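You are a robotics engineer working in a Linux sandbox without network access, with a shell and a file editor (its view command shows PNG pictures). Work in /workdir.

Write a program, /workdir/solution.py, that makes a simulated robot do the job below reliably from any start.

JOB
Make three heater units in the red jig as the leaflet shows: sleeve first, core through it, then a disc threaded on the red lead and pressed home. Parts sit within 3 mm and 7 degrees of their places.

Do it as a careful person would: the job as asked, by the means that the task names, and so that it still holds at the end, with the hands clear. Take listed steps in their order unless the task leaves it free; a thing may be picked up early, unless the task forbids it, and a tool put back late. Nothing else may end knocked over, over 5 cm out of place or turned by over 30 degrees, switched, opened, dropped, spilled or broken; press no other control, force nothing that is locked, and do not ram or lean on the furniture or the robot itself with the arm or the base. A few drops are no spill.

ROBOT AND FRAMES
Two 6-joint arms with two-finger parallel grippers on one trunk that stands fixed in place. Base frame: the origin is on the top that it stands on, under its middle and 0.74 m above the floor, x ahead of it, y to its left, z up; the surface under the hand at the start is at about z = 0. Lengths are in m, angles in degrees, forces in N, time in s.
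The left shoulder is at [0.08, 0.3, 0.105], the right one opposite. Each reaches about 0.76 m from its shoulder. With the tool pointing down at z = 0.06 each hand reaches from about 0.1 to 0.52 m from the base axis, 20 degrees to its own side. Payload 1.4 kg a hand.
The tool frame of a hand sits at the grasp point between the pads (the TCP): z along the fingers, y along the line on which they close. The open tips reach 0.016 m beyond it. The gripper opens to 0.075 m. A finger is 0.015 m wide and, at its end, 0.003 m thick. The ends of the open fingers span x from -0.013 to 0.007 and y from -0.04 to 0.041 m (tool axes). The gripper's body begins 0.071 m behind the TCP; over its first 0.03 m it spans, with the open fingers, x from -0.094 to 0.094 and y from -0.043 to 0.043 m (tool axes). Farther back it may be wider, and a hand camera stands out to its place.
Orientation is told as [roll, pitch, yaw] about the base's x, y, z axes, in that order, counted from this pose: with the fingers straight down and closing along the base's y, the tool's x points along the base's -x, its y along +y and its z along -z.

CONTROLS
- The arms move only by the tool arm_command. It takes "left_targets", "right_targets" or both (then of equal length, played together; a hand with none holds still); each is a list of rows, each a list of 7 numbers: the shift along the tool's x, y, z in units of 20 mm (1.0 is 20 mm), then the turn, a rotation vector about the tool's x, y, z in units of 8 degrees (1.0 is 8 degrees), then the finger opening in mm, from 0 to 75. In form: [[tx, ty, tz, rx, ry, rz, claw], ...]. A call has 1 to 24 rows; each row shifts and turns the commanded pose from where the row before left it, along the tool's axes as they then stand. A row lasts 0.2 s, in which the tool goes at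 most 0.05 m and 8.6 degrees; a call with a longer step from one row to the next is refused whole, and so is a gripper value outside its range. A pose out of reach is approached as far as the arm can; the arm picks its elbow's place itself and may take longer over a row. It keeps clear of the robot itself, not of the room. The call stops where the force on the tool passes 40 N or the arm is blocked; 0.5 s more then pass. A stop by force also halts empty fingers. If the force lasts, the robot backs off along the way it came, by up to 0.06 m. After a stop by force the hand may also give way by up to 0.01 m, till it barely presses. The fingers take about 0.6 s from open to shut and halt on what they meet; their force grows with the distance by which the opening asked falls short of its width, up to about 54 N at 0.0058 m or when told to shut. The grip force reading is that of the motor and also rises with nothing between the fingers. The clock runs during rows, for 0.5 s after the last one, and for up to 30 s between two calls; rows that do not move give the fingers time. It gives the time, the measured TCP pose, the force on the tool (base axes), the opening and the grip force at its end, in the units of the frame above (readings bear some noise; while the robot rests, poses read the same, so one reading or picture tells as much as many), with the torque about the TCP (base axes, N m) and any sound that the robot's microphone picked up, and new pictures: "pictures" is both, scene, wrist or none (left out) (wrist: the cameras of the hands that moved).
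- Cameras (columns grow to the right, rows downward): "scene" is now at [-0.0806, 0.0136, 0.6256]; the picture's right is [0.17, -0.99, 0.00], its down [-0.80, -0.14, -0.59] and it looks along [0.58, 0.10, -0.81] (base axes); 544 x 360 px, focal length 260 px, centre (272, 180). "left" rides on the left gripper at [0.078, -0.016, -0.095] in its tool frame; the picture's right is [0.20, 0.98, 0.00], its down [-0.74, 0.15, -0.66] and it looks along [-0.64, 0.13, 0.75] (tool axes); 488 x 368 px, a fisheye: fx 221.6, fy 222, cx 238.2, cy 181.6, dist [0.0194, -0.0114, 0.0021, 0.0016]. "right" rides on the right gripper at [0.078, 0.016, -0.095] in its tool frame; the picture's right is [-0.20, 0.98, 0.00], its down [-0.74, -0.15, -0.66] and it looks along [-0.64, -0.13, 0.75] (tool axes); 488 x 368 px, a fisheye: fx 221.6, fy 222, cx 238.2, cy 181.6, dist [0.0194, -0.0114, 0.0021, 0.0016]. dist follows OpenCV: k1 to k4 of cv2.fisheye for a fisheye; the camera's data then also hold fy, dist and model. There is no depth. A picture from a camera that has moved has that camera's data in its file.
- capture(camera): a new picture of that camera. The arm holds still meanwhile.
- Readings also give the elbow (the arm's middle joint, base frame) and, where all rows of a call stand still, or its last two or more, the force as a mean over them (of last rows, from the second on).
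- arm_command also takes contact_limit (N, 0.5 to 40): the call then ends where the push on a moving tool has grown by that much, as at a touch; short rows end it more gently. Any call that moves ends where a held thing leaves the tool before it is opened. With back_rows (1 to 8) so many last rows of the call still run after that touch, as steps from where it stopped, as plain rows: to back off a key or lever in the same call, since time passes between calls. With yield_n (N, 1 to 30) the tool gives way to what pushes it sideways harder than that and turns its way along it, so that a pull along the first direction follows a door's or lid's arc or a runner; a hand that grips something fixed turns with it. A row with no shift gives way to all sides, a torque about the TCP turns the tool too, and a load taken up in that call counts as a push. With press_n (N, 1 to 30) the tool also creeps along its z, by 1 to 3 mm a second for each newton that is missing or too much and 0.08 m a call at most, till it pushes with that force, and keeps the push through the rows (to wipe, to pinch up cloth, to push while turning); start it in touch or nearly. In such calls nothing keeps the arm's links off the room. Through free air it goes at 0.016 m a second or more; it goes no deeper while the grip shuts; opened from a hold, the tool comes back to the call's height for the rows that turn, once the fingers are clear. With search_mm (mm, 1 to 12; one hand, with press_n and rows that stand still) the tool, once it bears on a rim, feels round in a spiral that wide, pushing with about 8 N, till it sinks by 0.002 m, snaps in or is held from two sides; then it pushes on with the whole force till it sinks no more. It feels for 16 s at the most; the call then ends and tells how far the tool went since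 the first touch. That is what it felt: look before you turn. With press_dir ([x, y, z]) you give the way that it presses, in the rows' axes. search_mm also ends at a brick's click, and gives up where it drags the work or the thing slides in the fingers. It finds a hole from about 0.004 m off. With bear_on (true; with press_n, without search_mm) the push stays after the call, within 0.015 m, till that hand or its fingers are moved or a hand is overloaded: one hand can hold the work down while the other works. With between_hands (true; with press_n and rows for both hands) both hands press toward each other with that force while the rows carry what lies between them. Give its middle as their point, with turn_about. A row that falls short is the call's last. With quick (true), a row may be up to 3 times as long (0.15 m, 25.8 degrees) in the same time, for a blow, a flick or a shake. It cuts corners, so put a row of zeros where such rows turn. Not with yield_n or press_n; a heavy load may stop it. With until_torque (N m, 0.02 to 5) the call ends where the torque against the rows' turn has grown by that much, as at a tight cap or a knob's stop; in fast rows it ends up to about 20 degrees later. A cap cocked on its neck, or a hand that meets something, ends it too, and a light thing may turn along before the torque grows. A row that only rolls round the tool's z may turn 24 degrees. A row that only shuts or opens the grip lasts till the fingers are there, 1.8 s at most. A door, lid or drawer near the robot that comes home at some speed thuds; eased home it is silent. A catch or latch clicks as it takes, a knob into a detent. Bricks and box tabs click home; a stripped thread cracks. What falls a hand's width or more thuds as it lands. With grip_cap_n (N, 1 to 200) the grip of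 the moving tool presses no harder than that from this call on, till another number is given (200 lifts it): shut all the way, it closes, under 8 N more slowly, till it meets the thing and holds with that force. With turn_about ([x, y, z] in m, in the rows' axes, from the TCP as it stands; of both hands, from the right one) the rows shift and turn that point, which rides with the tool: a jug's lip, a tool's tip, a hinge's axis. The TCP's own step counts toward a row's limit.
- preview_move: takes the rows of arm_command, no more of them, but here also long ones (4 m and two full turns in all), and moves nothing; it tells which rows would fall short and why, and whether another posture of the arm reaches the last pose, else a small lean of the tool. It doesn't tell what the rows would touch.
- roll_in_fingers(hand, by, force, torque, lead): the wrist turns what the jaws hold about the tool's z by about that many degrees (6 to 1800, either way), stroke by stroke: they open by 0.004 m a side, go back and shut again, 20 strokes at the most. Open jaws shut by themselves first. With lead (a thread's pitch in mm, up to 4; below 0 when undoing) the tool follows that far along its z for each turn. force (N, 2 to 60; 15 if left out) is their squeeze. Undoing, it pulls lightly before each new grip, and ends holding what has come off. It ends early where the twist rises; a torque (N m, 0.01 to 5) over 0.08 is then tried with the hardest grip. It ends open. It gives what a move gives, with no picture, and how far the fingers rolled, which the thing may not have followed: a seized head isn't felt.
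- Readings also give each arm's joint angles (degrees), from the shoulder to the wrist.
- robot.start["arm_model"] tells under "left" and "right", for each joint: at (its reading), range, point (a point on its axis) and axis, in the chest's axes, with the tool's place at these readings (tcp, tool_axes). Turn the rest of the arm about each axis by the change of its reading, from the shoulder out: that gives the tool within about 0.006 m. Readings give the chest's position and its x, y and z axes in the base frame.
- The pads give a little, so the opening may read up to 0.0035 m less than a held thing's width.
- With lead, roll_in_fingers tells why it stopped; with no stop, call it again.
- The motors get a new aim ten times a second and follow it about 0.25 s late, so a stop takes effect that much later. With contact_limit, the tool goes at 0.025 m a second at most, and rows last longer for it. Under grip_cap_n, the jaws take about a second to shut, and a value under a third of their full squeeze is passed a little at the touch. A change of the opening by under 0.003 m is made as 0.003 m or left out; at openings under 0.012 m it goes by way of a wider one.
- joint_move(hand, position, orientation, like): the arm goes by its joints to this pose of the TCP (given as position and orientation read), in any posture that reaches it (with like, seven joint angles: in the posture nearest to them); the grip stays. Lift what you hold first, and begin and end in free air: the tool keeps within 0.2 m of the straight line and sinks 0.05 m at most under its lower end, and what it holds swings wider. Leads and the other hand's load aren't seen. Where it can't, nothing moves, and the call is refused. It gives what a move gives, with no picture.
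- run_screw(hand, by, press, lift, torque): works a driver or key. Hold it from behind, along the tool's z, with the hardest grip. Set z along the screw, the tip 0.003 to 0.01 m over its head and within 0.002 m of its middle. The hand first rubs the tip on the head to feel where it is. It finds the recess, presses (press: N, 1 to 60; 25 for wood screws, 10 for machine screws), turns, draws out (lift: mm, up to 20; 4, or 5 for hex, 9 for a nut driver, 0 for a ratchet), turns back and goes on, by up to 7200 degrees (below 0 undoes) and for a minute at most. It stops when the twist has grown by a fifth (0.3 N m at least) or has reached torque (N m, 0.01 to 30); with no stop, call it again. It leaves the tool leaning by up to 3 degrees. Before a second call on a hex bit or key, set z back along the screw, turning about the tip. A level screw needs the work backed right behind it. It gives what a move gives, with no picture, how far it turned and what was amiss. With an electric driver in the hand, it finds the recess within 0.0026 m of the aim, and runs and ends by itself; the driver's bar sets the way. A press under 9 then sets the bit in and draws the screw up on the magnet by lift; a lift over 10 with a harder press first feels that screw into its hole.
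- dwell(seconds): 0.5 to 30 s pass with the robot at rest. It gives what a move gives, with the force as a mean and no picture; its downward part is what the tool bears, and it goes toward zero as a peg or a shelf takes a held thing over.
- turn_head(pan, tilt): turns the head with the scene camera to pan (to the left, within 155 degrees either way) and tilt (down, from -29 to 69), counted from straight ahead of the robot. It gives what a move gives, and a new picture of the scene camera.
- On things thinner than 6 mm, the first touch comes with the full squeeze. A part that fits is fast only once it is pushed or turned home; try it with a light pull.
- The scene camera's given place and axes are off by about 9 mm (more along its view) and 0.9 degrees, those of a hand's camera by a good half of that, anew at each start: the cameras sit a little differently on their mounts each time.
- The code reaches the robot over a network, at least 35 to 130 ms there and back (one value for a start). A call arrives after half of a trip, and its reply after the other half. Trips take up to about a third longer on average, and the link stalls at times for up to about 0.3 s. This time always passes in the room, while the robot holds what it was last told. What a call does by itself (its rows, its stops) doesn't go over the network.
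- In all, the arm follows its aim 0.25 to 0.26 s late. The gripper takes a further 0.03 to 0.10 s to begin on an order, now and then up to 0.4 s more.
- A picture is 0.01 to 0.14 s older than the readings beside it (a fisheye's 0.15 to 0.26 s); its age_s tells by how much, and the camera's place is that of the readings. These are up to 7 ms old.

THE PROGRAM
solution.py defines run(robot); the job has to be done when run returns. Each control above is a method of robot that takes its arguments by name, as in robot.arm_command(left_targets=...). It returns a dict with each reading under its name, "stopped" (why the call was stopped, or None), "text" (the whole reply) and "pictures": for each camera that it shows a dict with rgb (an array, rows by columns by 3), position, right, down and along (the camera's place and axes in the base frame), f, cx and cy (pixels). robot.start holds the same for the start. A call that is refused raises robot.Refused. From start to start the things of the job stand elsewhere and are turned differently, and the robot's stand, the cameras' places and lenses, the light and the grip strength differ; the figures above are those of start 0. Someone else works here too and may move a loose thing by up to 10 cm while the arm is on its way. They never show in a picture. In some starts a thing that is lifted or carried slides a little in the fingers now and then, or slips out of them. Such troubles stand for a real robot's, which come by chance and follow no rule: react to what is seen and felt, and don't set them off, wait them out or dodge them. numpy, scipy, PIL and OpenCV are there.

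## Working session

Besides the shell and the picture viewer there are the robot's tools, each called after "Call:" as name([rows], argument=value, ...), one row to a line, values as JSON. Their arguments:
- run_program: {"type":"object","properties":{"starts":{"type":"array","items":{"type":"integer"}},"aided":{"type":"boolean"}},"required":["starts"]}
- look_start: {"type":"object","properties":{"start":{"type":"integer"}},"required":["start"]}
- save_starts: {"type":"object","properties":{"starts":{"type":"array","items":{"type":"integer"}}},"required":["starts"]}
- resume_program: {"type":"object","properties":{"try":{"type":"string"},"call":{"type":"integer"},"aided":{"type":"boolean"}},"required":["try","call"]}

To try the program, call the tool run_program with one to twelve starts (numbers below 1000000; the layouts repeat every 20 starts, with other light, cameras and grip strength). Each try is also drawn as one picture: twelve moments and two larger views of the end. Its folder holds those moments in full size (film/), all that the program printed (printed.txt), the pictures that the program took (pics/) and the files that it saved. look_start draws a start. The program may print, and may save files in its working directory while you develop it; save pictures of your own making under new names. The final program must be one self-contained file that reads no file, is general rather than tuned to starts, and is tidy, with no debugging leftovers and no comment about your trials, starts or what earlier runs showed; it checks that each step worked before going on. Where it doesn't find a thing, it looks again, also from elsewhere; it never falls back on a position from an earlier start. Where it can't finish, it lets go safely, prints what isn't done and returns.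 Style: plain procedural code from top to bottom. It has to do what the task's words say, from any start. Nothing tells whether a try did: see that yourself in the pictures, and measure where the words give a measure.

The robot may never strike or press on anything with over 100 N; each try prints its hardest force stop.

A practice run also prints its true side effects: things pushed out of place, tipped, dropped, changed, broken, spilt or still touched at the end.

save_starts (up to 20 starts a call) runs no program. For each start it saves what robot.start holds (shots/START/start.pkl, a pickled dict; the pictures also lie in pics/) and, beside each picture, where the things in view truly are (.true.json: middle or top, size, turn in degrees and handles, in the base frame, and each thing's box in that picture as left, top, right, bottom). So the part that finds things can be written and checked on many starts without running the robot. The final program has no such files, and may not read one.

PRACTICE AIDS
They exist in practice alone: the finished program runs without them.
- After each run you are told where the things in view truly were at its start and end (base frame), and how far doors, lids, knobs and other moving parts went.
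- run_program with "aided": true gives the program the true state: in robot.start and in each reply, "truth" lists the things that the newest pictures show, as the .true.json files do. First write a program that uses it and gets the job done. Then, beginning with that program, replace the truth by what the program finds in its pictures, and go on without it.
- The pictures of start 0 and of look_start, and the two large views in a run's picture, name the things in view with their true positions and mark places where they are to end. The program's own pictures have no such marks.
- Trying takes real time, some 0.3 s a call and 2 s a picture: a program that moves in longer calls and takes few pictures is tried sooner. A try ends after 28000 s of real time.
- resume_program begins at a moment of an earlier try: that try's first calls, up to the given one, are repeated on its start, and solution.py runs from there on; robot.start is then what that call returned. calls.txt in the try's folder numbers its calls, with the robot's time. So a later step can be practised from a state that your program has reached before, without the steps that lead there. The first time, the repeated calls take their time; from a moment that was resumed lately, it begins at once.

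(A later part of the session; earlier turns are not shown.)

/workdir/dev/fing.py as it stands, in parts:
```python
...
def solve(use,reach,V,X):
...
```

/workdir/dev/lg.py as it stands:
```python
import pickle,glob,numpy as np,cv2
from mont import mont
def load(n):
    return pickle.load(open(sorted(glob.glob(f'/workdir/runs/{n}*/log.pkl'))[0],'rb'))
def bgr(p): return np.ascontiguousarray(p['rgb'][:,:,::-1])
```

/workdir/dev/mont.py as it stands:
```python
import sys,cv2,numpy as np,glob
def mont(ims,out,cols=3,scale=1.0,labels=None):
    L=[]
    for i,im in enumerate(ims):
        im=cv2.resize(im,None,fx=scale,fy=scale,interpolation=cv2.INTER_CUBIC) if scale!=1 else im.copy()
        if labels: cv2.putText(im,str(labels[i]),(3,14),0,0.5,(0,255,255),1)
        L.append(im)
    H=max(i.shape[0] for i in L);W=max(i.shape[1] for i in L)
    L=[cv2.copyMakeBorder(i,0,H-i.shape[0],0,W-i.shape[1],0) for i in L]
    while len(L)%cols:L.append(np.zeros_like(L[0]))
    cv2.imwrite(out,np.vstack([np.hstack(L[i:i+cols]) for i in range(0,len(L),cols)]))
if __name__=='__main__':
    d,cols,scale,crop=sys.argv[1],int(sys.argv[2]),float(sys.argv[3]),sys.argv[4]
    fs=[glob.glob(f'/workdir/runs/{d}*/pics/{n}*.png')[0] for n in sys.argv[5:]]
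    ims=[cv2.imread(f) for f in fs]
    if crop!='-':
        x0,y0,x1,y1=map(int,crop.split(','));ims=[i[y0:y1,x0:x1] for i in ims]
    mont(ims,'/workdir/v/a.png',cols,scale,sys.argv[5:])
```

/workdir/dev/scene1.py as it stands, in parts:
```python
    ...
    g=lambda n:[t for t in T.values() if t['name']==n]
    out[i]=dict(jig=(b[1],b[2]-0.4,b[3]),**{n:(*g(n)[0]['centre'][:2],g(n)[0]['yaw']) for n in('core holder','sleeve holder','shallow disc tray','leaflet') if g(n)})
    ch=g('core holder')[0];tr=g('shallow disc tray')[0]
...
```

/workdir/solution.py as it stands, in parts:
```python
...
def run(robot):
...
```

View /workdir/v/a.png

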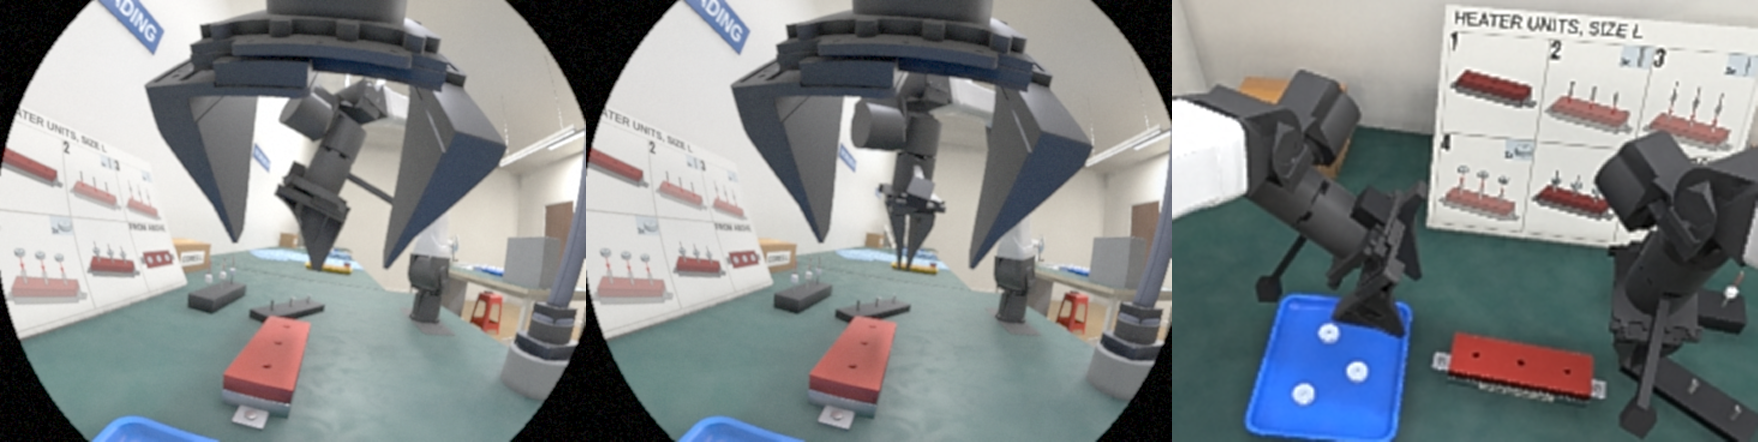

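```bash
cd /workdir/dev
mkdir -p src; cat > src/a_head.py <<'EOF'
"""Makes three heater units in the red jig: sleeves, then cores, then discs pressed home.

The scene camera only tells roughly where things are. Each pick and each fit is steered by the
hand's own camera, which matches the known outlines of the jig, holders, tray and parts to the
edges in its picture. Lengths are in metres and angles in degrees, unless noted.
"""
import itertools

import cv2
import numpy as np
from scipy import ndimage
from scipy.spatial.transform import Rotation

# ---------------------------------------------------------------- sizes

MM = 0.001
UP = np.array([0.0, 0.0, 1.0])
FINGERS_DOWN = np.diag([-1.0, 1.0, -1.0])

# Length, width, height of the side face, and height of the top above the table.
BLOCKS = {
    "jig": (0.170, 0.055, 0.0135, 0.030),
    "sleeve holder": (0.160, 0.048, 0.016, 0.016),
    "core holder": (0.160, 0.048, 0.026, 0.026),
    "tray": (0.170, 0.200, 0.0, 0.016),
}
JIG_PITCH = 0.055
HOLDER_PITCH = 0.052

# Corners of one finger in the tool frame, with y counted from its pad.
FINGER = MM * np.array([
    [6.2, 1.0, 16.3], [6.7, 3.1, 13.0], [6.6, 7.4, -10.5], [6.3, 26.1, -55.0],
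    [-5.9, -0.4, 14.7], [-42.4, 1.9, -25.0], [6.5, 0.0, -10.0],
    [6.5, 0.0, -70.0], [6.5, 28.0, -70.0], [-60.0, 0.0, -60.0], [-60.0, 28.0, -70.0]])

# What the program knows at each moment; run() fills these.
LINK = {}
HANDS = {}
PLACES = {}


# ---------------------------------------------------------------- frames

def frame(turn=None, place=None):
    pose = np.eye(4)
    if turn is not None:
        pose[:3, :3] = turn
    if place is not None:
        pose[:3, 3] = place
    return pose


def inverse(pose):
    return frame(pose[:3, :3].T, -pose[:3, :3].T @ pose[:3, 3])


def apply(pose, points):
    return np.asarray(points) @ np.swapaxes(pose[..., :3, :3], -1, -2) + (
        pose[..., None, :3, 3] if pose.ndim == 3 else pose[:3, 3])


def shifted(pose, by):
    return frame(pose[:3, :3], pose[:3, 3] + by)


def turn_by(vector):
    """Rotation matrix of a rotation vector in radians."""
    return Rotation.from_rotvec(vector).as_matrix()


def nudge(steps):
    """Poses of small steps, each a shift and a rotation vector."""
    steps = np.asarray(steps, float)
    poses = np.zeros(steps.shape[:-1] + (4, 4))
    poses[..., :3, :3] = turn_by(steps[..., 3:])
    poses[..., :3, 3] = steps[..., :3]
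    poses[..., 3, 3] = 1.0
    return poses


def step_of(pose):
    return np.r_[pose[:3, 3], Rotation.from_matrix(pose[:3, :3]).as_rotvec()]


def about_z(angle):
    return turn_by(np.radians(angle) * UP)


def unit(vectors):
    return vectors / (np.linalg.norm(vectors, axis=-1, keepdims=True) + 1e-12)


def bearing(vector):
    return np.degrees(np.arctan2(vector[..., 1], vector[..., 0]))


def wrapped(angle, period=360.0):
    return (angle + period / 2) % period - period / 2


def turn_onto(a, b):
    """The shortest rotation that takes direction a to direction b."""
    axis = np.cross(a, b)
    return turn_by(unit(axis) * np.arctan2(np.linalg.norm(axis), a @ b))


def hand_axes(yaw, lean):
    """Tool axes with a level closing line, the fingers leaning forward toward the bearing yaw."""
    return about_z(yaw) @ turn_by([0.0, -np.radians(lean), 0.0]) @ FINGERS_DOWN


def spread(shift_mm, turn_deg):
    """Standard deviations of a pose, along and about its own axes."""
    return np.r_[np.broadcast_to(shift_mm, 3) * MM, np.radians(np.broadcast_to(turn_deg, 3))]

EOF
cat > src/b_motion.py <<'EOF'

# ---------------------------------------------------------------- arm motion

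TRAVEL_HEIGHT = 0.15


def reading(hand):
    """The tool's pose as the motors tell it."""
    reply = LINK["reply"]
    turn = Rotation.from_euler("xyz", reply[hand + "_orientation"], degrees=True).as_matrix()
    return frame(turn @ FINGERS_DOWN, reply[hand + "_position"])


def arm_turn(hand, place):
    return about_z(bearing(place - HANDS[hand]["base"]))


def tilt_error(hand, place):
    """The rotation from the read to the true tool axes. It swings round with the arm."""
    swing = arm_turn(hand, place)
    return swing @ HANDS[hand]["tilt"] @ swing.T


def tool_pose(hand):
    read = reading(hand)
    return frame(tilt_error(hand, read[:3, 3]) @ read[:3, :3], read[:3, 3])


def as_command(hand, pose):
    return frame(tilt_error(hand, pose[:3, 3]).T @ pose[:3, :3], pose[:3, 3])


def joint_room(hand, poses):
    """How far the elbow and the two tightest wrist joints stay from their limits at these poses."""
    x_axis, y_axis, z_axis, place = (poses[..., :3, k] for k in range(4))
    wrist = place - 0.0445 * x_axis - 0.166 * z_axis - HANDS[hand]["base"]
    out = unit(wrist * [1, 1, 0])
    across = np.cross(UP, out)
    pitch = np.arctan2((z_axis * out).sum(-1), z_axis[..., 2])
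    far = (wrist * out).sum(-1) - 0.0742 * np.sin(pitch) - 0.02
    high = wrist[..., 2] - 0.0742 * np.cos(pitch) - 0.105
    upper, fore = 0.264, 0.2523
    bend = np.arccos(np.clip((far ** 2 + high ** 2 - upper ** 2 - fore ** 2) / (2 * upper * fore), -1, 1))
    shoulder = np.arctan2(far, high) - np.arctan2(fore * np.sin(bend), upper + fore * np.cos(bend))
    wrist_pitch = wrapped(np.degrees(pitch - shoulder - bend) - 13.75)
    level_x = unit(np.cross(across, z_axis))
    roll = np.degrees(np.arctan2((y_axis * level_x).sum(-1), (x_axis * level_x).sum(-1)))
    bend = np.degrees(bend)
    return np.minimum.reduce([0.6 * (bend - 12), 158 - bend, 88 - np.abs(wrist_pitch), 118 - np.abs(roll)])


def within_reach(hand, pose):
    """The pose, leaned outward as little as the arm needs to get there."""
    axis = -arm_turn(hand, pose[:3, 3])[:, 1]
    options = np.repeat(pose[None], 31, axis=0)
    options[:, :3, :3] = turn_by(np.radians(np.arange(31) * 2.0)[:, None] * axis) @ pose[:3, :3]
    room = joint_room(hand, options)
    return options[np.argmax(room >= min(4.0, room.max()))]


def rows_between(start, poses, opening, stride):
    rows = []
    for end in poses:
        step = step_of(inverse(start) @ end)
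        count = int(max(np.linalg.norm(step[:3]) / stride, np.linalg.norm(step[3:]) / (4 * stride))) + 1
        for k in range(count):
            shift = turn_by(step[3:] * k / count).T @ step[:3] / count
            rows.append([*map(float, shift / 0.02), *map(float, np.degrees(step[3:]) / count / 8), opening / MM])
        start = end
    return rows


def command(hand, poses=(), opening=None, stride=0.03, rest=0, **options):
    """Runs the aim through these poses. Returns False if the arm was stopped on the way."""
    state = HANDS[hand]
    if opening is not None:
        state["opening"] = float(opening)
    rows = rows_between(state["aim"], poses, state["opening"], stride)
    rows += [[0.0] * 6 + [state["opening"] / MM]] * rest
    if len(poses):
        state["aim"] = poses[-1]
    for k in range(0, len(rows), 24):
        reply = LINK["robot"].arm_command(**{hand + "_targets": rows[k:k + 24]}, pictures="none", **options)
        LINK["reply"] = reply
        if reply["stopped"] or "commanded pose is now" in reply["text"]:
            state["aim"] = reading(hand)
            return False
    return True


def move(hand, pose, **options):
    return command(hand, [as_command(hand, pose)], **options)


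def route(hand, start, goal):
    """Poses that lead up from start, across at travel height clear of the arm's base, and down to goal."""
    base = HANDS[hand]["base"]
    angles = [Rotation.from_matrix(arm_turn(hand, end[:3, 3]).T @ end[:3, :3] @ FINGERS_DOWN).as_euler("ZYX")
              for end in (start, goal)]
    tops = [np.r_[end[:2, 3], max(end[2, 3], TRAVEL_HEIGHT)] for end in (start, goal)]
    nearest = min(np.linalg.norm((top - base)[:2]) for top in tops)
    poses = [shifted(start, t * (tops[0] - start[:3, 3])) for t in (0.25, 0.5, 0.75)]
    for t in np.linspace(0, 1, 9):
        place = tops[0] + t * (tops[1] - tops[0])
        out = (place - base) * [1, 1, 0]
        least = min(0.22, nearest + 0.3 * t * (1 - t))
        place = place + unit(out) * max(0.0, least - np.linalg.norm(out))
        turn = Rotation.from_euler("ZYX", angles[0] + t * (angles[1] - angles[0])).as_matrix()
        poses.append(frame(arm_turn(hand, place) @ turn @ FINGERS_DOWN, place))
    poses += [shifted(goal, t * (tops[1] - goal[:3, 3])) for t in (0.75, 0.5, 0.25, 0.0)]
    return [within_reach(hand, pose) for pose in poses]


def travel(hand, goal, **options):
    return command(hand, route(hand, HANDS[hand]["aim"], as_command(hand, goal)), rest=1, **options)


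def settle(hand, pose, within=0.35 * MM, tries=8):
    """Brings the tool to the pose against the joints' friction, by shifting the aim."""
    ok = move(hand, pose, stride=0.01, rest=1)
    for _ in range(tries):
        miss = pose[:3, 3] - reading(hand)[:3, 3]
        if not ok or np.linalg.norm(miss * [1, 1, 0.5]) < within:
            break
        aim = HANDS[hand]["aim"][:3, 3] + 0.7 * miss
        aim = pose[:3, 3] + np.clip(aim - pose[:3, 3], -2 * MM, 2 * MM)
        ok = command(hand, [frame(HANDS[hand]["aim"][:3, :3], aim)])
    return ok


def set_fingers(hand, opening, **options):
    command(hand, opening=opening, rest=4, **options)
    return LINK["reply"][hand + "_opening"]

EOF
cat > src/c_vision.py <<'EOF'

# ---------------------------------------------------------------- pictures

def to_pixels(view, points):
    """Pixels of points given in the camera's frame."""
    centre = np.array([view["cx"], view["cy"]])
    if "dist" not in view:
        return points[..., :2] / np.maximum(points[..., 2:], MM) * view["f"] + centre
    radius = np.hypot(points[..., 0], points[..., 1]) + 1e-12
    angle = np.arctan2(radius, points[..., 2])
    bent = angle * np.polyval([*view["dist"][::-1], 1.0], angle ** 2)
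    return points[..., :2] * (bent / radius)[..., None] * [view["f"], view["fy"]] + centre


def pixels_of(view, pose, points):
    """Pixels of points of a thing that stands at pose."""
    return to_pixels(view, apply(inverse(view["eye"]) @ pose, points))


def sample(image, pixels, how=cv2.INTER_LINEAR):
    pixels = np.atleast_2d(pixels).astype(np.float32)
    values = cv2.remap(image, pixels[..., 0], pixels[..., 1], how)
    return values.reshape(pixels.shape[:-1] + image.shape[2:])


def hide(view, pose, points, margin=2):
    """Takes the convex hull of these points out of the view's usable pixels."""
    points = np.asarray(points)
    between = points[:, None, None] + np.linspace(0, 1, 5)[:, None] * (points[:, None] - points[:, None, None])
    hull = cv2.convexHull(np.round(pixels_of(view, pose, between.reshape(-1, 3))).astype(np.int32))
    cv2.fillConvexPoly(view["clear"], hull, 0)
    cv2.polylines(view["clear"], [hull], True, 0, 2 * margin)


def finger_corners(side, opening):
    return (FINGER + [0, opening / 2, 0]) * [1, side, 1]


def make_view(picture):
    view = dict(picture, image=picture["rgb"].astype(np.float32), slopes={})
    axes = Rotation.from_matrix(np.c_[picture["right"], picture["down"], picture["along"]]).as_matrix()
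    view["eye"] = frame(axes, picture["position"])
    view["clear"] = np.zeros(picture["rgb"].shape[:2], np.uint8)
    view["clear"][3:-3, 3:-3] = 1
    if "dist" in view:
        rows, columns = np.indices(view["clear"].shape)
        view["clear"][(np.hypot(columns - view["cx"], rows - view["cy"]) > 236) | (rows > 300)] = 0
    return view


def take_picture(camera):
    LINK["reply"] = LINK["robot"].capture(camera=camera)
    return make_view(LINK["reply"]["pictures"][camera])


def look(hand):
    """A picture of the hand's camera, with its true mount and with the fingers masked."""
    view = take_picture(hand)
    view["tool"] = tool_pose(hand)
    view["eye"] = view["tool"] @ HANDS[hand]["mount"]
    for side in (-1, 1):
        corners = finger_corners(side, LINK["reply"][hand + "_opening"])
        hide(view, view["tool"], corners[[0, 1, 2, 4, 6]])
        hide(view, view["tool"], corners[2:])
    return view


# ---------------------------------------------------------------- matching outlines to edges
# An outline has one row per point: its place, its direction (anticlockwise round the thing as the
# camera sees it) and the mix of red, green and blue that falls on leaving the thing. A mix of
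# zeros stands for any change of colour.

REDDER = np.array([0.7, -0.7, 0.0])
BRIGHTER = np.array([0.5, 0.5, 0.5])
BLUER = np.array([0.0, -0.4, 0.9])
WHITER = np.array([1.0, 0.0, 0.0])
ANY_CHANGE = np.zeros(3)


def line(a, b, count, mix):
    a, b = np.asarray(a, float), np.asarray(b, float)
    places = a + ((np.arange(count) + 0.5) / count)[:, None] * (b - a)
    return np.c_[places, np.tile(unit(b - a), (count, 1)), np.tile(mix, (count, 1))]


def arc(radius, height, first, last, count, mix):
    angles = np.radians(np.linspace(first, last, count))
    c, s, zero = np.cos(angles), np.sin(angles), np.zeros(count)
    return np.c_[radius * c, radius * s, zero + height, -s, c, zero, np.tile(mix, (count, 1))]


def flanks(eye, radius, low, high, count, mix):
    """The two sides of an upright cylinder."""
    side = radius * np.cross(UP, unit(eye * [1, 1, 0]))
    return np.vstack([line(side + low * UP, side + high * UP, count, mix),
                      line(high * UP - side, low * UP - side, count, mix)])


def outline_pixels(view, pose, outline):
    """Where an outline shows, its outward normals there, and which of its points can be seen."""
    pixels = pixels_of(view, pose, outline[:, :3])
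    along = unit(pixels_of(view, pose, outline[:, :3] + 0.1 * MM * outline[:, 3:6]) - pixels)
    return pixels, along[:, ::-1] * [-1, 1], sample(view["clear"], pixels, cv2.INTER_NEAREST) > 0


def fall(slopes, mix):
    return np.where(mix.any(-1), -(slopes * mix).sum(-1), 0.8 * np.linalg.norm(slopes, axis=-1))


def nearest_edges(view, pixels, normals, mix, reach):
    """Offset along each normal to the best edge within reach, in pixels, and that edge's strength."""
    steps = np.arange(-reach - 2, reach + 2.01, 0.5)
    across = pixels[:, None] + steps[:, None] * normals[:, None]
    along = normals[:, None, ::-1] * [1, -1]
    colours = sum(sample(view["image"], across + k * along, cv2.INTER_CUBIC) for k in (-1, 0, 1)) / 3
    strength = fall(2 * ndimage.gaussian_filter1d(colours, 1.4, axis=1, order=1), mix[:, None])[:, 3:-3]
    steps = steps[4:-4]
    before, here, after = strength[:, :-2], strength[:, 1:-1], strength[:, 2:]
    peaks = np.where((here >= before) & (here > after), here, 0.0)
    best = np.arange(len(pixels)), np.argmax(peaks * np.exp(-0.5 * (steps / reach) ** 2), axis=1)
    bend = np.minimum((before - 2 * here + after)[best], -1e-6)
    return steps[best[1]] + np.clip(0.25 * (before - after)[best] / bend, -0.25, 0.25), peaks[best]


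def rough_scores(view, poses, outline, blur, faint):
    """How well the outline lies on edges of the blurred picture, for many poses at once."""
    if blur not in view["slopes"]:
        soft = cv2.GaussianBlur(view["image"], (0, 0), blur)
        view["slopes"][blur] = [cv2.Sobel(soft, cv2.CV_32F, *d) * blur / 8 * view["clear"][..., None]
                                for d in ((1, 0), (0, 1))]
    _, normals, _ = outline_pixels(view, poses[0], outline)
    pixels = pixels_of(view, poses, outline[:, :3])
    slopes = sum(sample(image, pixels) * normals[:, k, None] for k, image in enumerate(view["slopes"][blur]))
    strength = fall(slopes, outline[:, 6:])
    return (strength / (np.abs(strength) + 2 * faint)).sum(axis=1)


def refine(views, shape, pose, guess, doubt, faint):
    """Least-squares fit of the outline to the nearest edges. Returns the pose and a report."""
    for reach in (4, 3, 2, 2):
        found = []
        for view in views:
            outline = shape(view, apply(inverse(pose), view["eye"][:3, 3]))
            pixels, normals, seen = outline_pixels(view, pose, outline)
            offsets, strength = nearest_edges(view, pixels, normals, outline[:, 6:], reach)
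            found.append((view, outline[:, :3], pixels + offsets[:, None] * normals, normals, seen, strength))
        seen, strength = (np.concatenate([f[k] for f in found]) for k in (4, 5))
        usable = seen * np.clip(strength / faint - 0.5, 0, 1)
        for _ in range(3):
            poses = pose @ nudge(np.vstack([np.zeros(6), 1e-6 * np.eye(6)]))
            misses = np.hstack([((pixels_of(f[0], poses, f[1]) - f[2]) * f[3]).sum(-1) for f in found])
            slopes = (misses[1:] - misses[0]) / 1e-6
            agree = usable / (1 + (misses[0] / (0.25 * reach)) ** 2)
            weights = agree / 0.45 ** 2
            off = step_of(inverse(guess) @ pose)
            certainty = (slopes * weights) @ slopes.T + np.diag(doubt ** -2.0)
            pose = pose @ nudge(-np.linalg.solve(certainty, (slopes * weights) @ misses[0] + off / doubt ** 2))
    return pose, {"share": agree.sum() / max(seen.sum(), 1), "seen": seen.mean(),
                  "score": agree.sum() - 0.5 * ((off / doubt) ** 2).sum(),
                  "doubt": np.sqrt(np.diag(np.linalg.inv(certainty)))}


def fit(views, shape, guess, doubt, faint=4.0, blurs=()):
    """Finds the pose of a shape near guess. With blurs, it first tries many poses within the doubt."""
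    starts = [guess]
    if blurs:
        random = np.random.default_rng(0)
        outlines = [shape(view, apply(inverse(guess), view["eye"][:3, 3])) for view in views]
        best, width = np.zeros((1, 6)), 1.1 * doubt
        for blur in blurs:
            steps = np.vstack([best, best[random.integers(len(best), size=1500)]
                               + width * random.standard_normal((1500, 6))])
            poses = guess @ nudge(steps)
            scores = sum(rough_scores(v, poses, o, blur, faint) for v, o in zip(views, outlines))
            best = steps[np.argsort(0.2 * ((steps / doubt) ** 2).sum(axis=1) - scores)[:20]]
            width = 0.45 * width
        starts += list(guess @ nudge(best[[0, 1, 3, 7]]))
    return max((refine(views, shape, start, guess, doubt, faint) for start in starts), key=lambda f: f[1]["score"])

EOF
cat > src/d_things.py <<'EOF'

# ---------------------------------------------------------------- the cameras' mounts

def fingers_outline(view, eye):
    parts = []
    for side in (-1, 1):
        tip, taper, kink, knuckle, heel, root = finger_corners(side, view["opening"])[:6]
        edges = [(taper, kink, 8), (kink, knuckle, 14)]
        if side * (heel[1] - eye[1]) > 4 * MM:
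            edges.append((root, heel, 14))
        for a, b, count in edges:
            a, b = a + 0.12 * (b - a), b + 0.12 * (a - b)
            parts.append(line(*((b, a) if side < 0 else (a, b))[::-1], count, -BRIGHTER))
        ahead = unit(tip - (kink + 0.7 * heel + 0.3 * root) / 2)
        across = unit(np.cross(ahead, tip - eye))
        parts.append(line(tip - 1e-5 * across, tip + 1e-5 * across, 3, -BRIGHTER))
    return np.vstack(parts)


def rest_pose(hand, yaw=10.0, lean=58.0):
    """Out of the other hand's way, with the wall behind the fingers in the hand's picture."""
    side = np.sign(HANDS[hand]["base"][1])
    return frame(hand_axes(side * yaw, lean), HANDS[hand]["base"] + [0.23, side * 0.15, 0.19])


def find_mount(hand):
    """Finds where the hand's camera really sits, from the outline of its own fingers."""
    for yaw, lean in ((10, 58), (35, 66), (-10, 70)):
        travel(hand, rest_pose(hand, yaw, lean))
        views = []
        for opening in (0.075, 0.026):
            opening = set_fingers(hand, opening)
            views.append(dict(take_picture(hand), eye=HANDS[hand]["mount"], opening=opening))
        fingers, report = fit(views, fingers_outline, np.eye(4), spread(5, 0.3), blurs=(6, 4, 2, 1.5))
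        if report["share"] > 0.75:
            HANDS[hand]["mount"] = inverse(fingers) @ HANDS[hand]["mount"]
            return True
    return False


# ---------------------------------------------------------------- jig, holders and tray

def colour_maps(view):
    """How much each pixel looks like the jig, a holder, the tray, the table or a white part (0 to 1)."""
    if "maps" not in view:
        r, g, b = cv2.GaussianBlur(view["image"], (0, 0), 0.8).transpose(2, 0, 1)
        total = r + g + b + 30
        red = np.clip(10 * (r - np.maximum(g, b)) / total - 0.3, 0, 1)
        blue = np.clip(12 * (b - g) / total - 0.7, 0, 1)
        greenish = (g - r) / total
        mat = (greenish > 0.04) & (blue == 0) & (view["clear"] > 0)
        usual, level = (np.median(greenish[mat]), np.median(g[mat])) if mat.any() else (0.1, 80.0)
        table = np.clip(2.5 * greenish / usual - 0.6, 0, 1) * (1 - blue)
        plain = (1 - table) * (1 - red) * (1 - blue)
        bright = np.clip(2 * np.minimum(r, g) / level - 2.4, 0, 1)
        view["maps"] = {"jig": red, "tray": blue, "table": table, "white": bright * (1 - red),
                        "sleeve holder": plain * (1 - bright), "core holder": plain * (1 - bright)}
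    return view["maps"]


def plan_view(view, values, height, centre, span, cell):
    """A map of the picture's values on a level plane: the map and its cells' places."""
    steps = np.arange(-span, span + cell / 2, cell)
    places = np.stack(np.meshgrid(centre[0] + steps, centre[1] + steps, [height], indexing="ij"), -1)[:, :, 0]
    pixels = pixels_of(view, np.eye(4), places.reshape(-1, 3)).reshape(len(steps), -1, 2)
    return sample((values * view["clear"]).astype(np.float32), pixels), places


def spot_block(view, name, centre, span, avoid=()):
    """The level rectangle near centre that looks most like the block: its pose and a score up to 1."""
    length, width, _, top = BLOCKS[name]
    maps, cell, rim = colour_maps(view), 0.004, 0.018
    span += 0.14
    own, places = plan_view(view, maps[name], top - 2 * MM, centre, span, cell)
    table, _ = plan_view(view, maps["table"], top - 2 * MM, centre, span, cell)
    white, _ = plan_view(view, maps["white"], top - 2 * MM, centre, span, cell)
    allowed = np.abs(places[..., :2] - centre[:2]).max(-1) < span - 0.14
    for other in avoid:
        allowed &= np.linalg.norm(places[..., :2] - other[:2], axis=-1) > 0.055
    size = int((np.hypot(length, width) / 2 + rim) / cell) + 1
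    grid = np.moveaxis(np.mgrid[-size:size + 1, -size:size + 1, 0:1][..., 0], 0, -1) * cell
    best = None, -np.inf
    for yaw in range(-180, 0, 3):
        outside = (np.abs(grid @ about_z(yaw))[..., :2] - [length / 2, width / 2]).max(-1)
        inner = np.clip(0.5 - outside / cell, 0, 1).astype(np.float32)
        ring = (1 - inner) * (outside < rim)
        scores = (cv2.filter2D(own - table - 0.3 * white, -1, inner / inner.sum())
                  + cv2.filter2D(table - own, -1, ring / ring.sum())) / 2
        at = np.unravel_index(np.argmax(np.where(allowed, scores, -np.inf)), scores.shape)
        if scores[at] > best[1]:
            best = frame(about_z(yaw), np.r_[places[at][:2], top]), scores[at]
    return best


def block_shape(name):
    length, width, side, _ = BLOCKS[name]
    corners = np.array([[1, 1, 0], [-1, 1, 0], [-1, -1, 0], [1, -1, 0]]) * [length / 2, width / 2, 0]
    rim, fold, corner = {"jig": (REDDER, REDDER, 3 * MM), "tray": (BLUER, BLUER, 25 * MM)}.get(
        name, (REDDER, BRIGHTER, 3 * MM))

    def shape(view, eye):
        parts = []
        for a, b in zip(corners, np.roll(corners, -1, axis=0)):
            along = unit(b - a)
            a, b = a + corner * along, b - corner * along
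            count = int(np.linalg.norm(b - a) / (3.5 * MM))
            facing = unit(eye - (a + b) / 2) @ np.cross(along, UP)
            if facing < 0 or facing > 0.12:
                parts.append(line(a, b, count, fold if facing > 0 else rim))
            if facing > 0.25 and side:
                parts.append(line(a - side * UP, b - side * UP, count // 2, rim))
        return np.vstack(parts)
    return shape

EOF
cat > t_mount.py <<'EOF'
import glob,pickle,time
from lg import *
for f in sorted(glob.glob('src/*.py')): exec(open(f).read())
np.set_printoptions(precision=3,suppress=True,linewidth=200)
L=load('004')
for h,idx in(('right',(1,3)),('left',(31,33))):
    r=L[0][1];LINK['reply']=r;M=inverse(reading(h))@make_view(r['pictures'][h])['eye']
    views=[dict(make_view(L[i][1]['pictures'][h]),eye=M,opening=L[i][1][h+'_opening']) for i in idx]
    t=time.time();F,rep=fit(views,fingers_outline,np.eye(4),spread(5,0.3),blurs=(6,4,2,1.5))
    print(((inverse(F)@M)[:3,3]-M[:3,3])*1e3,np.degrees(step_of(F)[3:]),rep['share'],rep['doubt']*1e3,time.time()-t)
    HANDS[h]=dict(base=np.array([0.06,0.3 if h=='left' else -0.3,0]))
for i in (1,7,16,19,23,26):
    LINK['reply']=L[i][1];print(joint_room('right',reading('right')),L[i][1]['right_joint angles'])
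lay=pickle.load(open('layouts.pkl','rb'))
for i in range(20):
    s=pickle.load(open(f'../shots/{i}/start.pkl','rb'));v=make_view(s['pictures']['scene']);t=time.time()
    c=np.array([0.3,0.12,0]);out=''
    J,sj=spot_block(v,'jig',c,0.45);T,st=spot_block(v,'tray',c,0.45)
    A,sa=spot_block(v,'core holder',c,0.45);B,sb=spot_block(v,'sleeve holder',c,0.45,[A[:3,3]]);C,sc=spot_block(v,'sleeve holder',c,0.45,[A[:3,3],B[:3,3]])
    if np.linalg.norm(A[:2,3]-lay[i]['core holder'][:2])>0.05:A,B,sa,sb=B,A,sb,sa
    for P,sc_,n in((J,sj,'jig'),(T,st,'shallow disc tray'),(A,sa,'core holder'),(B,sb,'sleeve holder')):
        out+=' | %.2f %4.0f %4.0f %3.0f'%(sc_,*(P[:2,3]-lay[i][n][:2])*1e3,wrapped(bearing(P[:3,0])-lay[i][n][2],180))
    print(i,out,'third %.2f'%sc,'%.1fs'%(time.time()-t))
EOF
python3 t_mount.py
```

```text
[7.458 1.894 0.393] [0.499 0.094 0.237] 0.9246957050570679 [0.101 0.049 0.169 1.072 1.858 1.563] 0.4610562324523926
[ 2.554 -3.238 -0.369] [-0.034  0.429  0.273] 0.9395755603560564 [0.093 0.048 0.167 1.08  1.744 1.506] 0.40967893600463867
34.84990827089797 [-3.3, -32.4, 0.0, 137.0, 20.7, 95.3, 3.8]
36.286424506833924 [1.5, -13.3, 0.0, 135.6, 27.3, 90.8, 1.3]
16.76702116092298 [41.8, 30.9, 0.0, 77.6, 71.3, 90.2, 41.7]
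15.359964642830391 [48.5, 33.1, 0.0, 74.4, 72.6, 90.0, -21.5]
34.7122179937283 [46.0, 19.3, 0.0, 93.6, 53.2, 83.9, -23.1]
14.786640175838812 [46.1, 21.0, 0.0, 79.5, 73.2, 103.4, 65.1]
0  | 0.54    2   -2  -1 | 0.68   42   24 -89 | 0.72   15  -12   2 | 0.89   -4   -4  -0 third 0.59 6.2s
1  | 0.55    6    2  -1 | 0.63   27   17  88 | 0.71    0    1   2 | 0.89  -10    5   0 third 0.51 4.8s
2  | 0.62    2    2   1 | 0.64   16    3 -90 | 0.74   -4    6  -1 | 0.87  -11    7   1 third 0.54 4.0s
3  | 0.58    2    2   2 | 0.57   31   -3  88 | 0.69    2    2   1 | 0.78    0    6  -1 third 0.48 3.9s
4  | 0.61    2   -2  -2 | 0.48    0  -16  18 | 0.75  -11   15  -1 | 0.86  -17   13   0 third 0.51 4.3s
5  | 0.62    2    2   2 | 0.60  -24    2   4 | 0.74  -21   10   4 | 0.76  -17    6   0 third 0.49 4.2s
6  | 0.53    2   -2   5 | 0.64   37   17 -89 | 0.61   12   -7   2 | 0.88    0   -2  -1 third 0.52 4.1s
7  | 0.55    6   -2  -5 | 0.60   33  -10 -90 | 0.77   11   -3   0 | 0.89    0    0   0 third 0.51 3.9s
8  | 0.70    2    2   2 | 0.46  -28    4  88 | 0.78   -5    9   1 | 0.88   -6   11   2 third 0.50 3.9s
9  | 0.63    2    2   2 | 0.45   14  -29 -19 | 0.73   -8   -1  -2 | 0.89  -12    1   0 third 0.50 3.7s
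10  | 0.56    2    2   1 | 0.51   18   -3  -3 | 0.73   19    1   3 | 0.88    9    6   1 third 0.53 4.5s
11  | 0.65    2    2   2 | 0.54   32   -3  89 | 0.70   14    3   3 | 0.86    2    5   0 third 0.50 3.7s
12  | 0.66    2    2   2 | 0.65    3    3 -89 | 0.79  -21    6   0 | 0.88  -30   15   0 third 0.54 3.7s
13  | 0.56    6   -2   1 | 0.65   48   -1 -90 | 0.64   23  -12   0 | 0.90    4   -2   0 third 0.54 3.7s
14  | 0.58    6    2  -1 | 0.31    6  -43  43 | 0.72   -7   -6   1 | 0.89  -16   -4   0 third 0.48 3.9s
15  | 0.65    2   -2   2 | 0.52  -41   37   4 | 0.79  -20   38  -2 | 0.87  -21   38   2 third 0.49 4.2s
16  | 0.61    2    2  -2 | 0.61    8    0 -90 | 0.77  -19  -14   1 | 0.88  -30   -7  -1 third 0.50 5.8s
17  | 0.59    6    2   1 | 0.62   10  -16  -1 | 0.69   15  -19   2 | 0.88    1  -11   1 third 0.54 4.1s
18  | 0.57    6    2   5 | 0.64   14   14 -89 | 0.62   -6    0   2 | 0.88  -19   -4   1 third 0.50 3.7s
19  | 0.63    2    2  -1 | 0.73   -8    5   1 | 0.74   -5   20  -2 | 0.86   -9   24   0 third 0.51 3.9s
```

```bash
cd /workdir/dev; ls -la . src; cat src/a_head.py
```

```text
.:
total 39500
drwxr-xr-x 3 agent agent     4096 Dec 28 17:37 .
drwxr-xr-x 8 agent agent     4096 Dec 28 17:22 ..
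-rw-r--r-- 1 agent agent     2343 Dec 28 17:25 base0.py
-rw-r--r-- 1 agent agent     1956 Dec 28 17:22 e1.py
-rw-r--r-- 1 agent agent     1572 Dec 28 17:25 e2.py
-rw-r--r-- 1 agent agent     1046 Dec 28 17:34 e3.py
-rw-r--r-- 1 agent agent     2590 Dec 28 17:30 fing.pkl
-rw-r--r-- 1 agent agent     4289 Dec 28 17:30 fing.py
-rw-r--r-- 1 agent agent 40362509 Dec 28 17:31 jig1.pkl
-rw-r--r-- 1 agent agent     2094 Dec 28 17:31 jig1.py
-rw-r--r-- 1 agent agent     2053 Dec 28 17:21 kin.py
-rw-r--r-- 1 agent agent     3667 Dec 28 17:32 layouts.pkl
-rw-r--r-- 1 agent agent      217 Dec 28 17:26 lg.py
-rw-r--r-- 1 agent agent      977 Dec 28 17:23 mont.py
-rw-r--r-- 1 agent agent     1313 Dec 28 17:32 scene1.py
drwxr-xr-x 2 agent agent     4096 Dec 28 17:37 src
-rw-r--r-- 1 agent agent     1613 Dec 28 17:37 t_mount.py
-rw-r--r-- 1 agent agent     5665 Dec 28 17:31 vis0.py

src:
total 40
drwxr-xr-x 2 agent agent 4096 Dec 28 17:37 .
drwxr-xr-x 3 agent agent 4096 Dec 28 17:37 ..
-rw-r--r-- 1 agent agent 3447 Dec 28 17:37 a_head.py
-rw-r--r-- 1 agent agent 5726 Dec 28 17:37 b_motion.py
-rw-r--r-- 1 agent agent 8797 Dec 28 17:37 c_vision.py
-rw-r--r-- 1 agent agent 5747 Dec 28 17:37 d_things.py
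"""Makes three heater units in the red jig: sleeves, then cores, then discs pressed home.

The scene camera only tells roughly where things are. Each pick and each fit is steered by the
hand's own camera, which matches the known outlines of the jig, holders, tray and parts to the
edges in its picture. Lengths are in metres and angles in degrees, unless noted.
"""
import itertools

import cv2
import numpy as np
from scipy import ndimage
from scipy.spatial.transform import Rotation

# ---------------------------------------------------------------- sizes

MM = 0.001
UP = np.array([0.0, 0.0, 1.0])
FINGERS_DOWN = np.diag([-1.0, 1.0, -1.0])

# Length, width, height of the side face, and height of the top above the table.
BLOCKS = {
    "jig": (0.170, 0.055, 0.0135, 0.030),
    "sleeve holder": (0.160, 0.048, 0.016, 0.016),
    "core holder": (0.160, 0.048, 0.026, 0.026),
    "tray": (0.170, 0.200, 0.0, 0.016),
}
JIG_PITCH = 0.055
HOLDER_PITCH = 0.052

# Corners of one finger in the tool frame, with y counted from its pad.
FINGER = MM * np.array([
    [6.2, 1.0, 16.3], [6.7, 3.1, 13.0], [6.6, 7.4, -10.5], [6.3, 26.1, -55.0],
    [-5.9, -0.4, 14.7], [-42.4, 1.9, -25.0], [6.5, 0.0, -10.0],
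    [6.5, 0.0, -70.0], [6.5, 28.0, -70.0], [-60.0, 0.0, -60.0], [-60.0, 28.0, -70.0]])

# What the program knows at each moment; run() fills these.
LINK = {}
HANDS = {}
PLACES = {}


# ---------------------------------------------------------------- frames

def frame(turn=None, place=None):
    pose = np.eye(4)
    if turn is not None:
        pose[:3, :3] = turn
    if place is not None:
        pose[:3, 3] = place
    return pose


def inverse(pose):
    return frame(pose[:3, :3].T, -pose[:3, :3].T @ pose[:3, 3])


def apply(pose, points):
    return np.asarray(points) @ np.swapaxes(pose[..., :3, :3], -1, -2) + (
        pose[..., None, :3, 3] if pose.ndim == 3 else pose[:3, 3])


def shifted(pose, by):
    return frame(pose[:3, :3], pose[:3, 3] + by)


def turn_by(vector):
    """Rotation matrix of a rotation vector in radians."""
    return Rotation.from_rotvec(vector).as_matrix()


def nudge(steps):
    """Poses of small steps, each a shift and a rotation vector."""
    steps = np.asarray(steps, float)
    poses = np.zeros(steps.shape[:-1] + (4, 4))
    poses[..., :3, :3] = turn_by(steps[..., 3:])
    poses[..., :3, 3] = steps[..., :3]
    poses[..., 3, 3] = 1.0
    return poses


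def step_of(pose):
    return np.r_[pose[:3, 3], Rotation.from_matrix(pose[:3, :3]).as_rotvec()]


def about_z(angle):
    return turn_by(np.radians(angle) * UP)


def unit(vectors):
    return vectors / (np.linalg.norm(vectors, axis=-1, keepdims=True) + 1e-12)


def bearing(vector):
    return np.degrees(np.arctan2(vector[..., 1], vector[..., 0]))


def wrapped(angle, period=360.0):
    return (angle + period / 2) % period - period / 2


def turn_onto(a, b):
    """The shortest rotation that takes direction a to direction b."""
    axis = np.cross(a, b)
    return turn_by(unit(axis) * np.arctan2(np.linalg.norm(axis), a @ b))


def hand_axes(yaw, lean):
    """Tool axes with a level closing line, the fingers leaning forward toward the bearing yaw."""
    return about_z(yaw) @ turn_by([0.0, -np.radians(lean), 0.0]) @ FINGERS_DOWN


def spread(shift_mm, turn_deg):
    """Standard deviations of a pose, along and about its own axes."""
    return np.r_[np.broadcast_to(shift_mm, 3) * MM, np.radians(np.broadcast_to(turn_deg, 3))]
```

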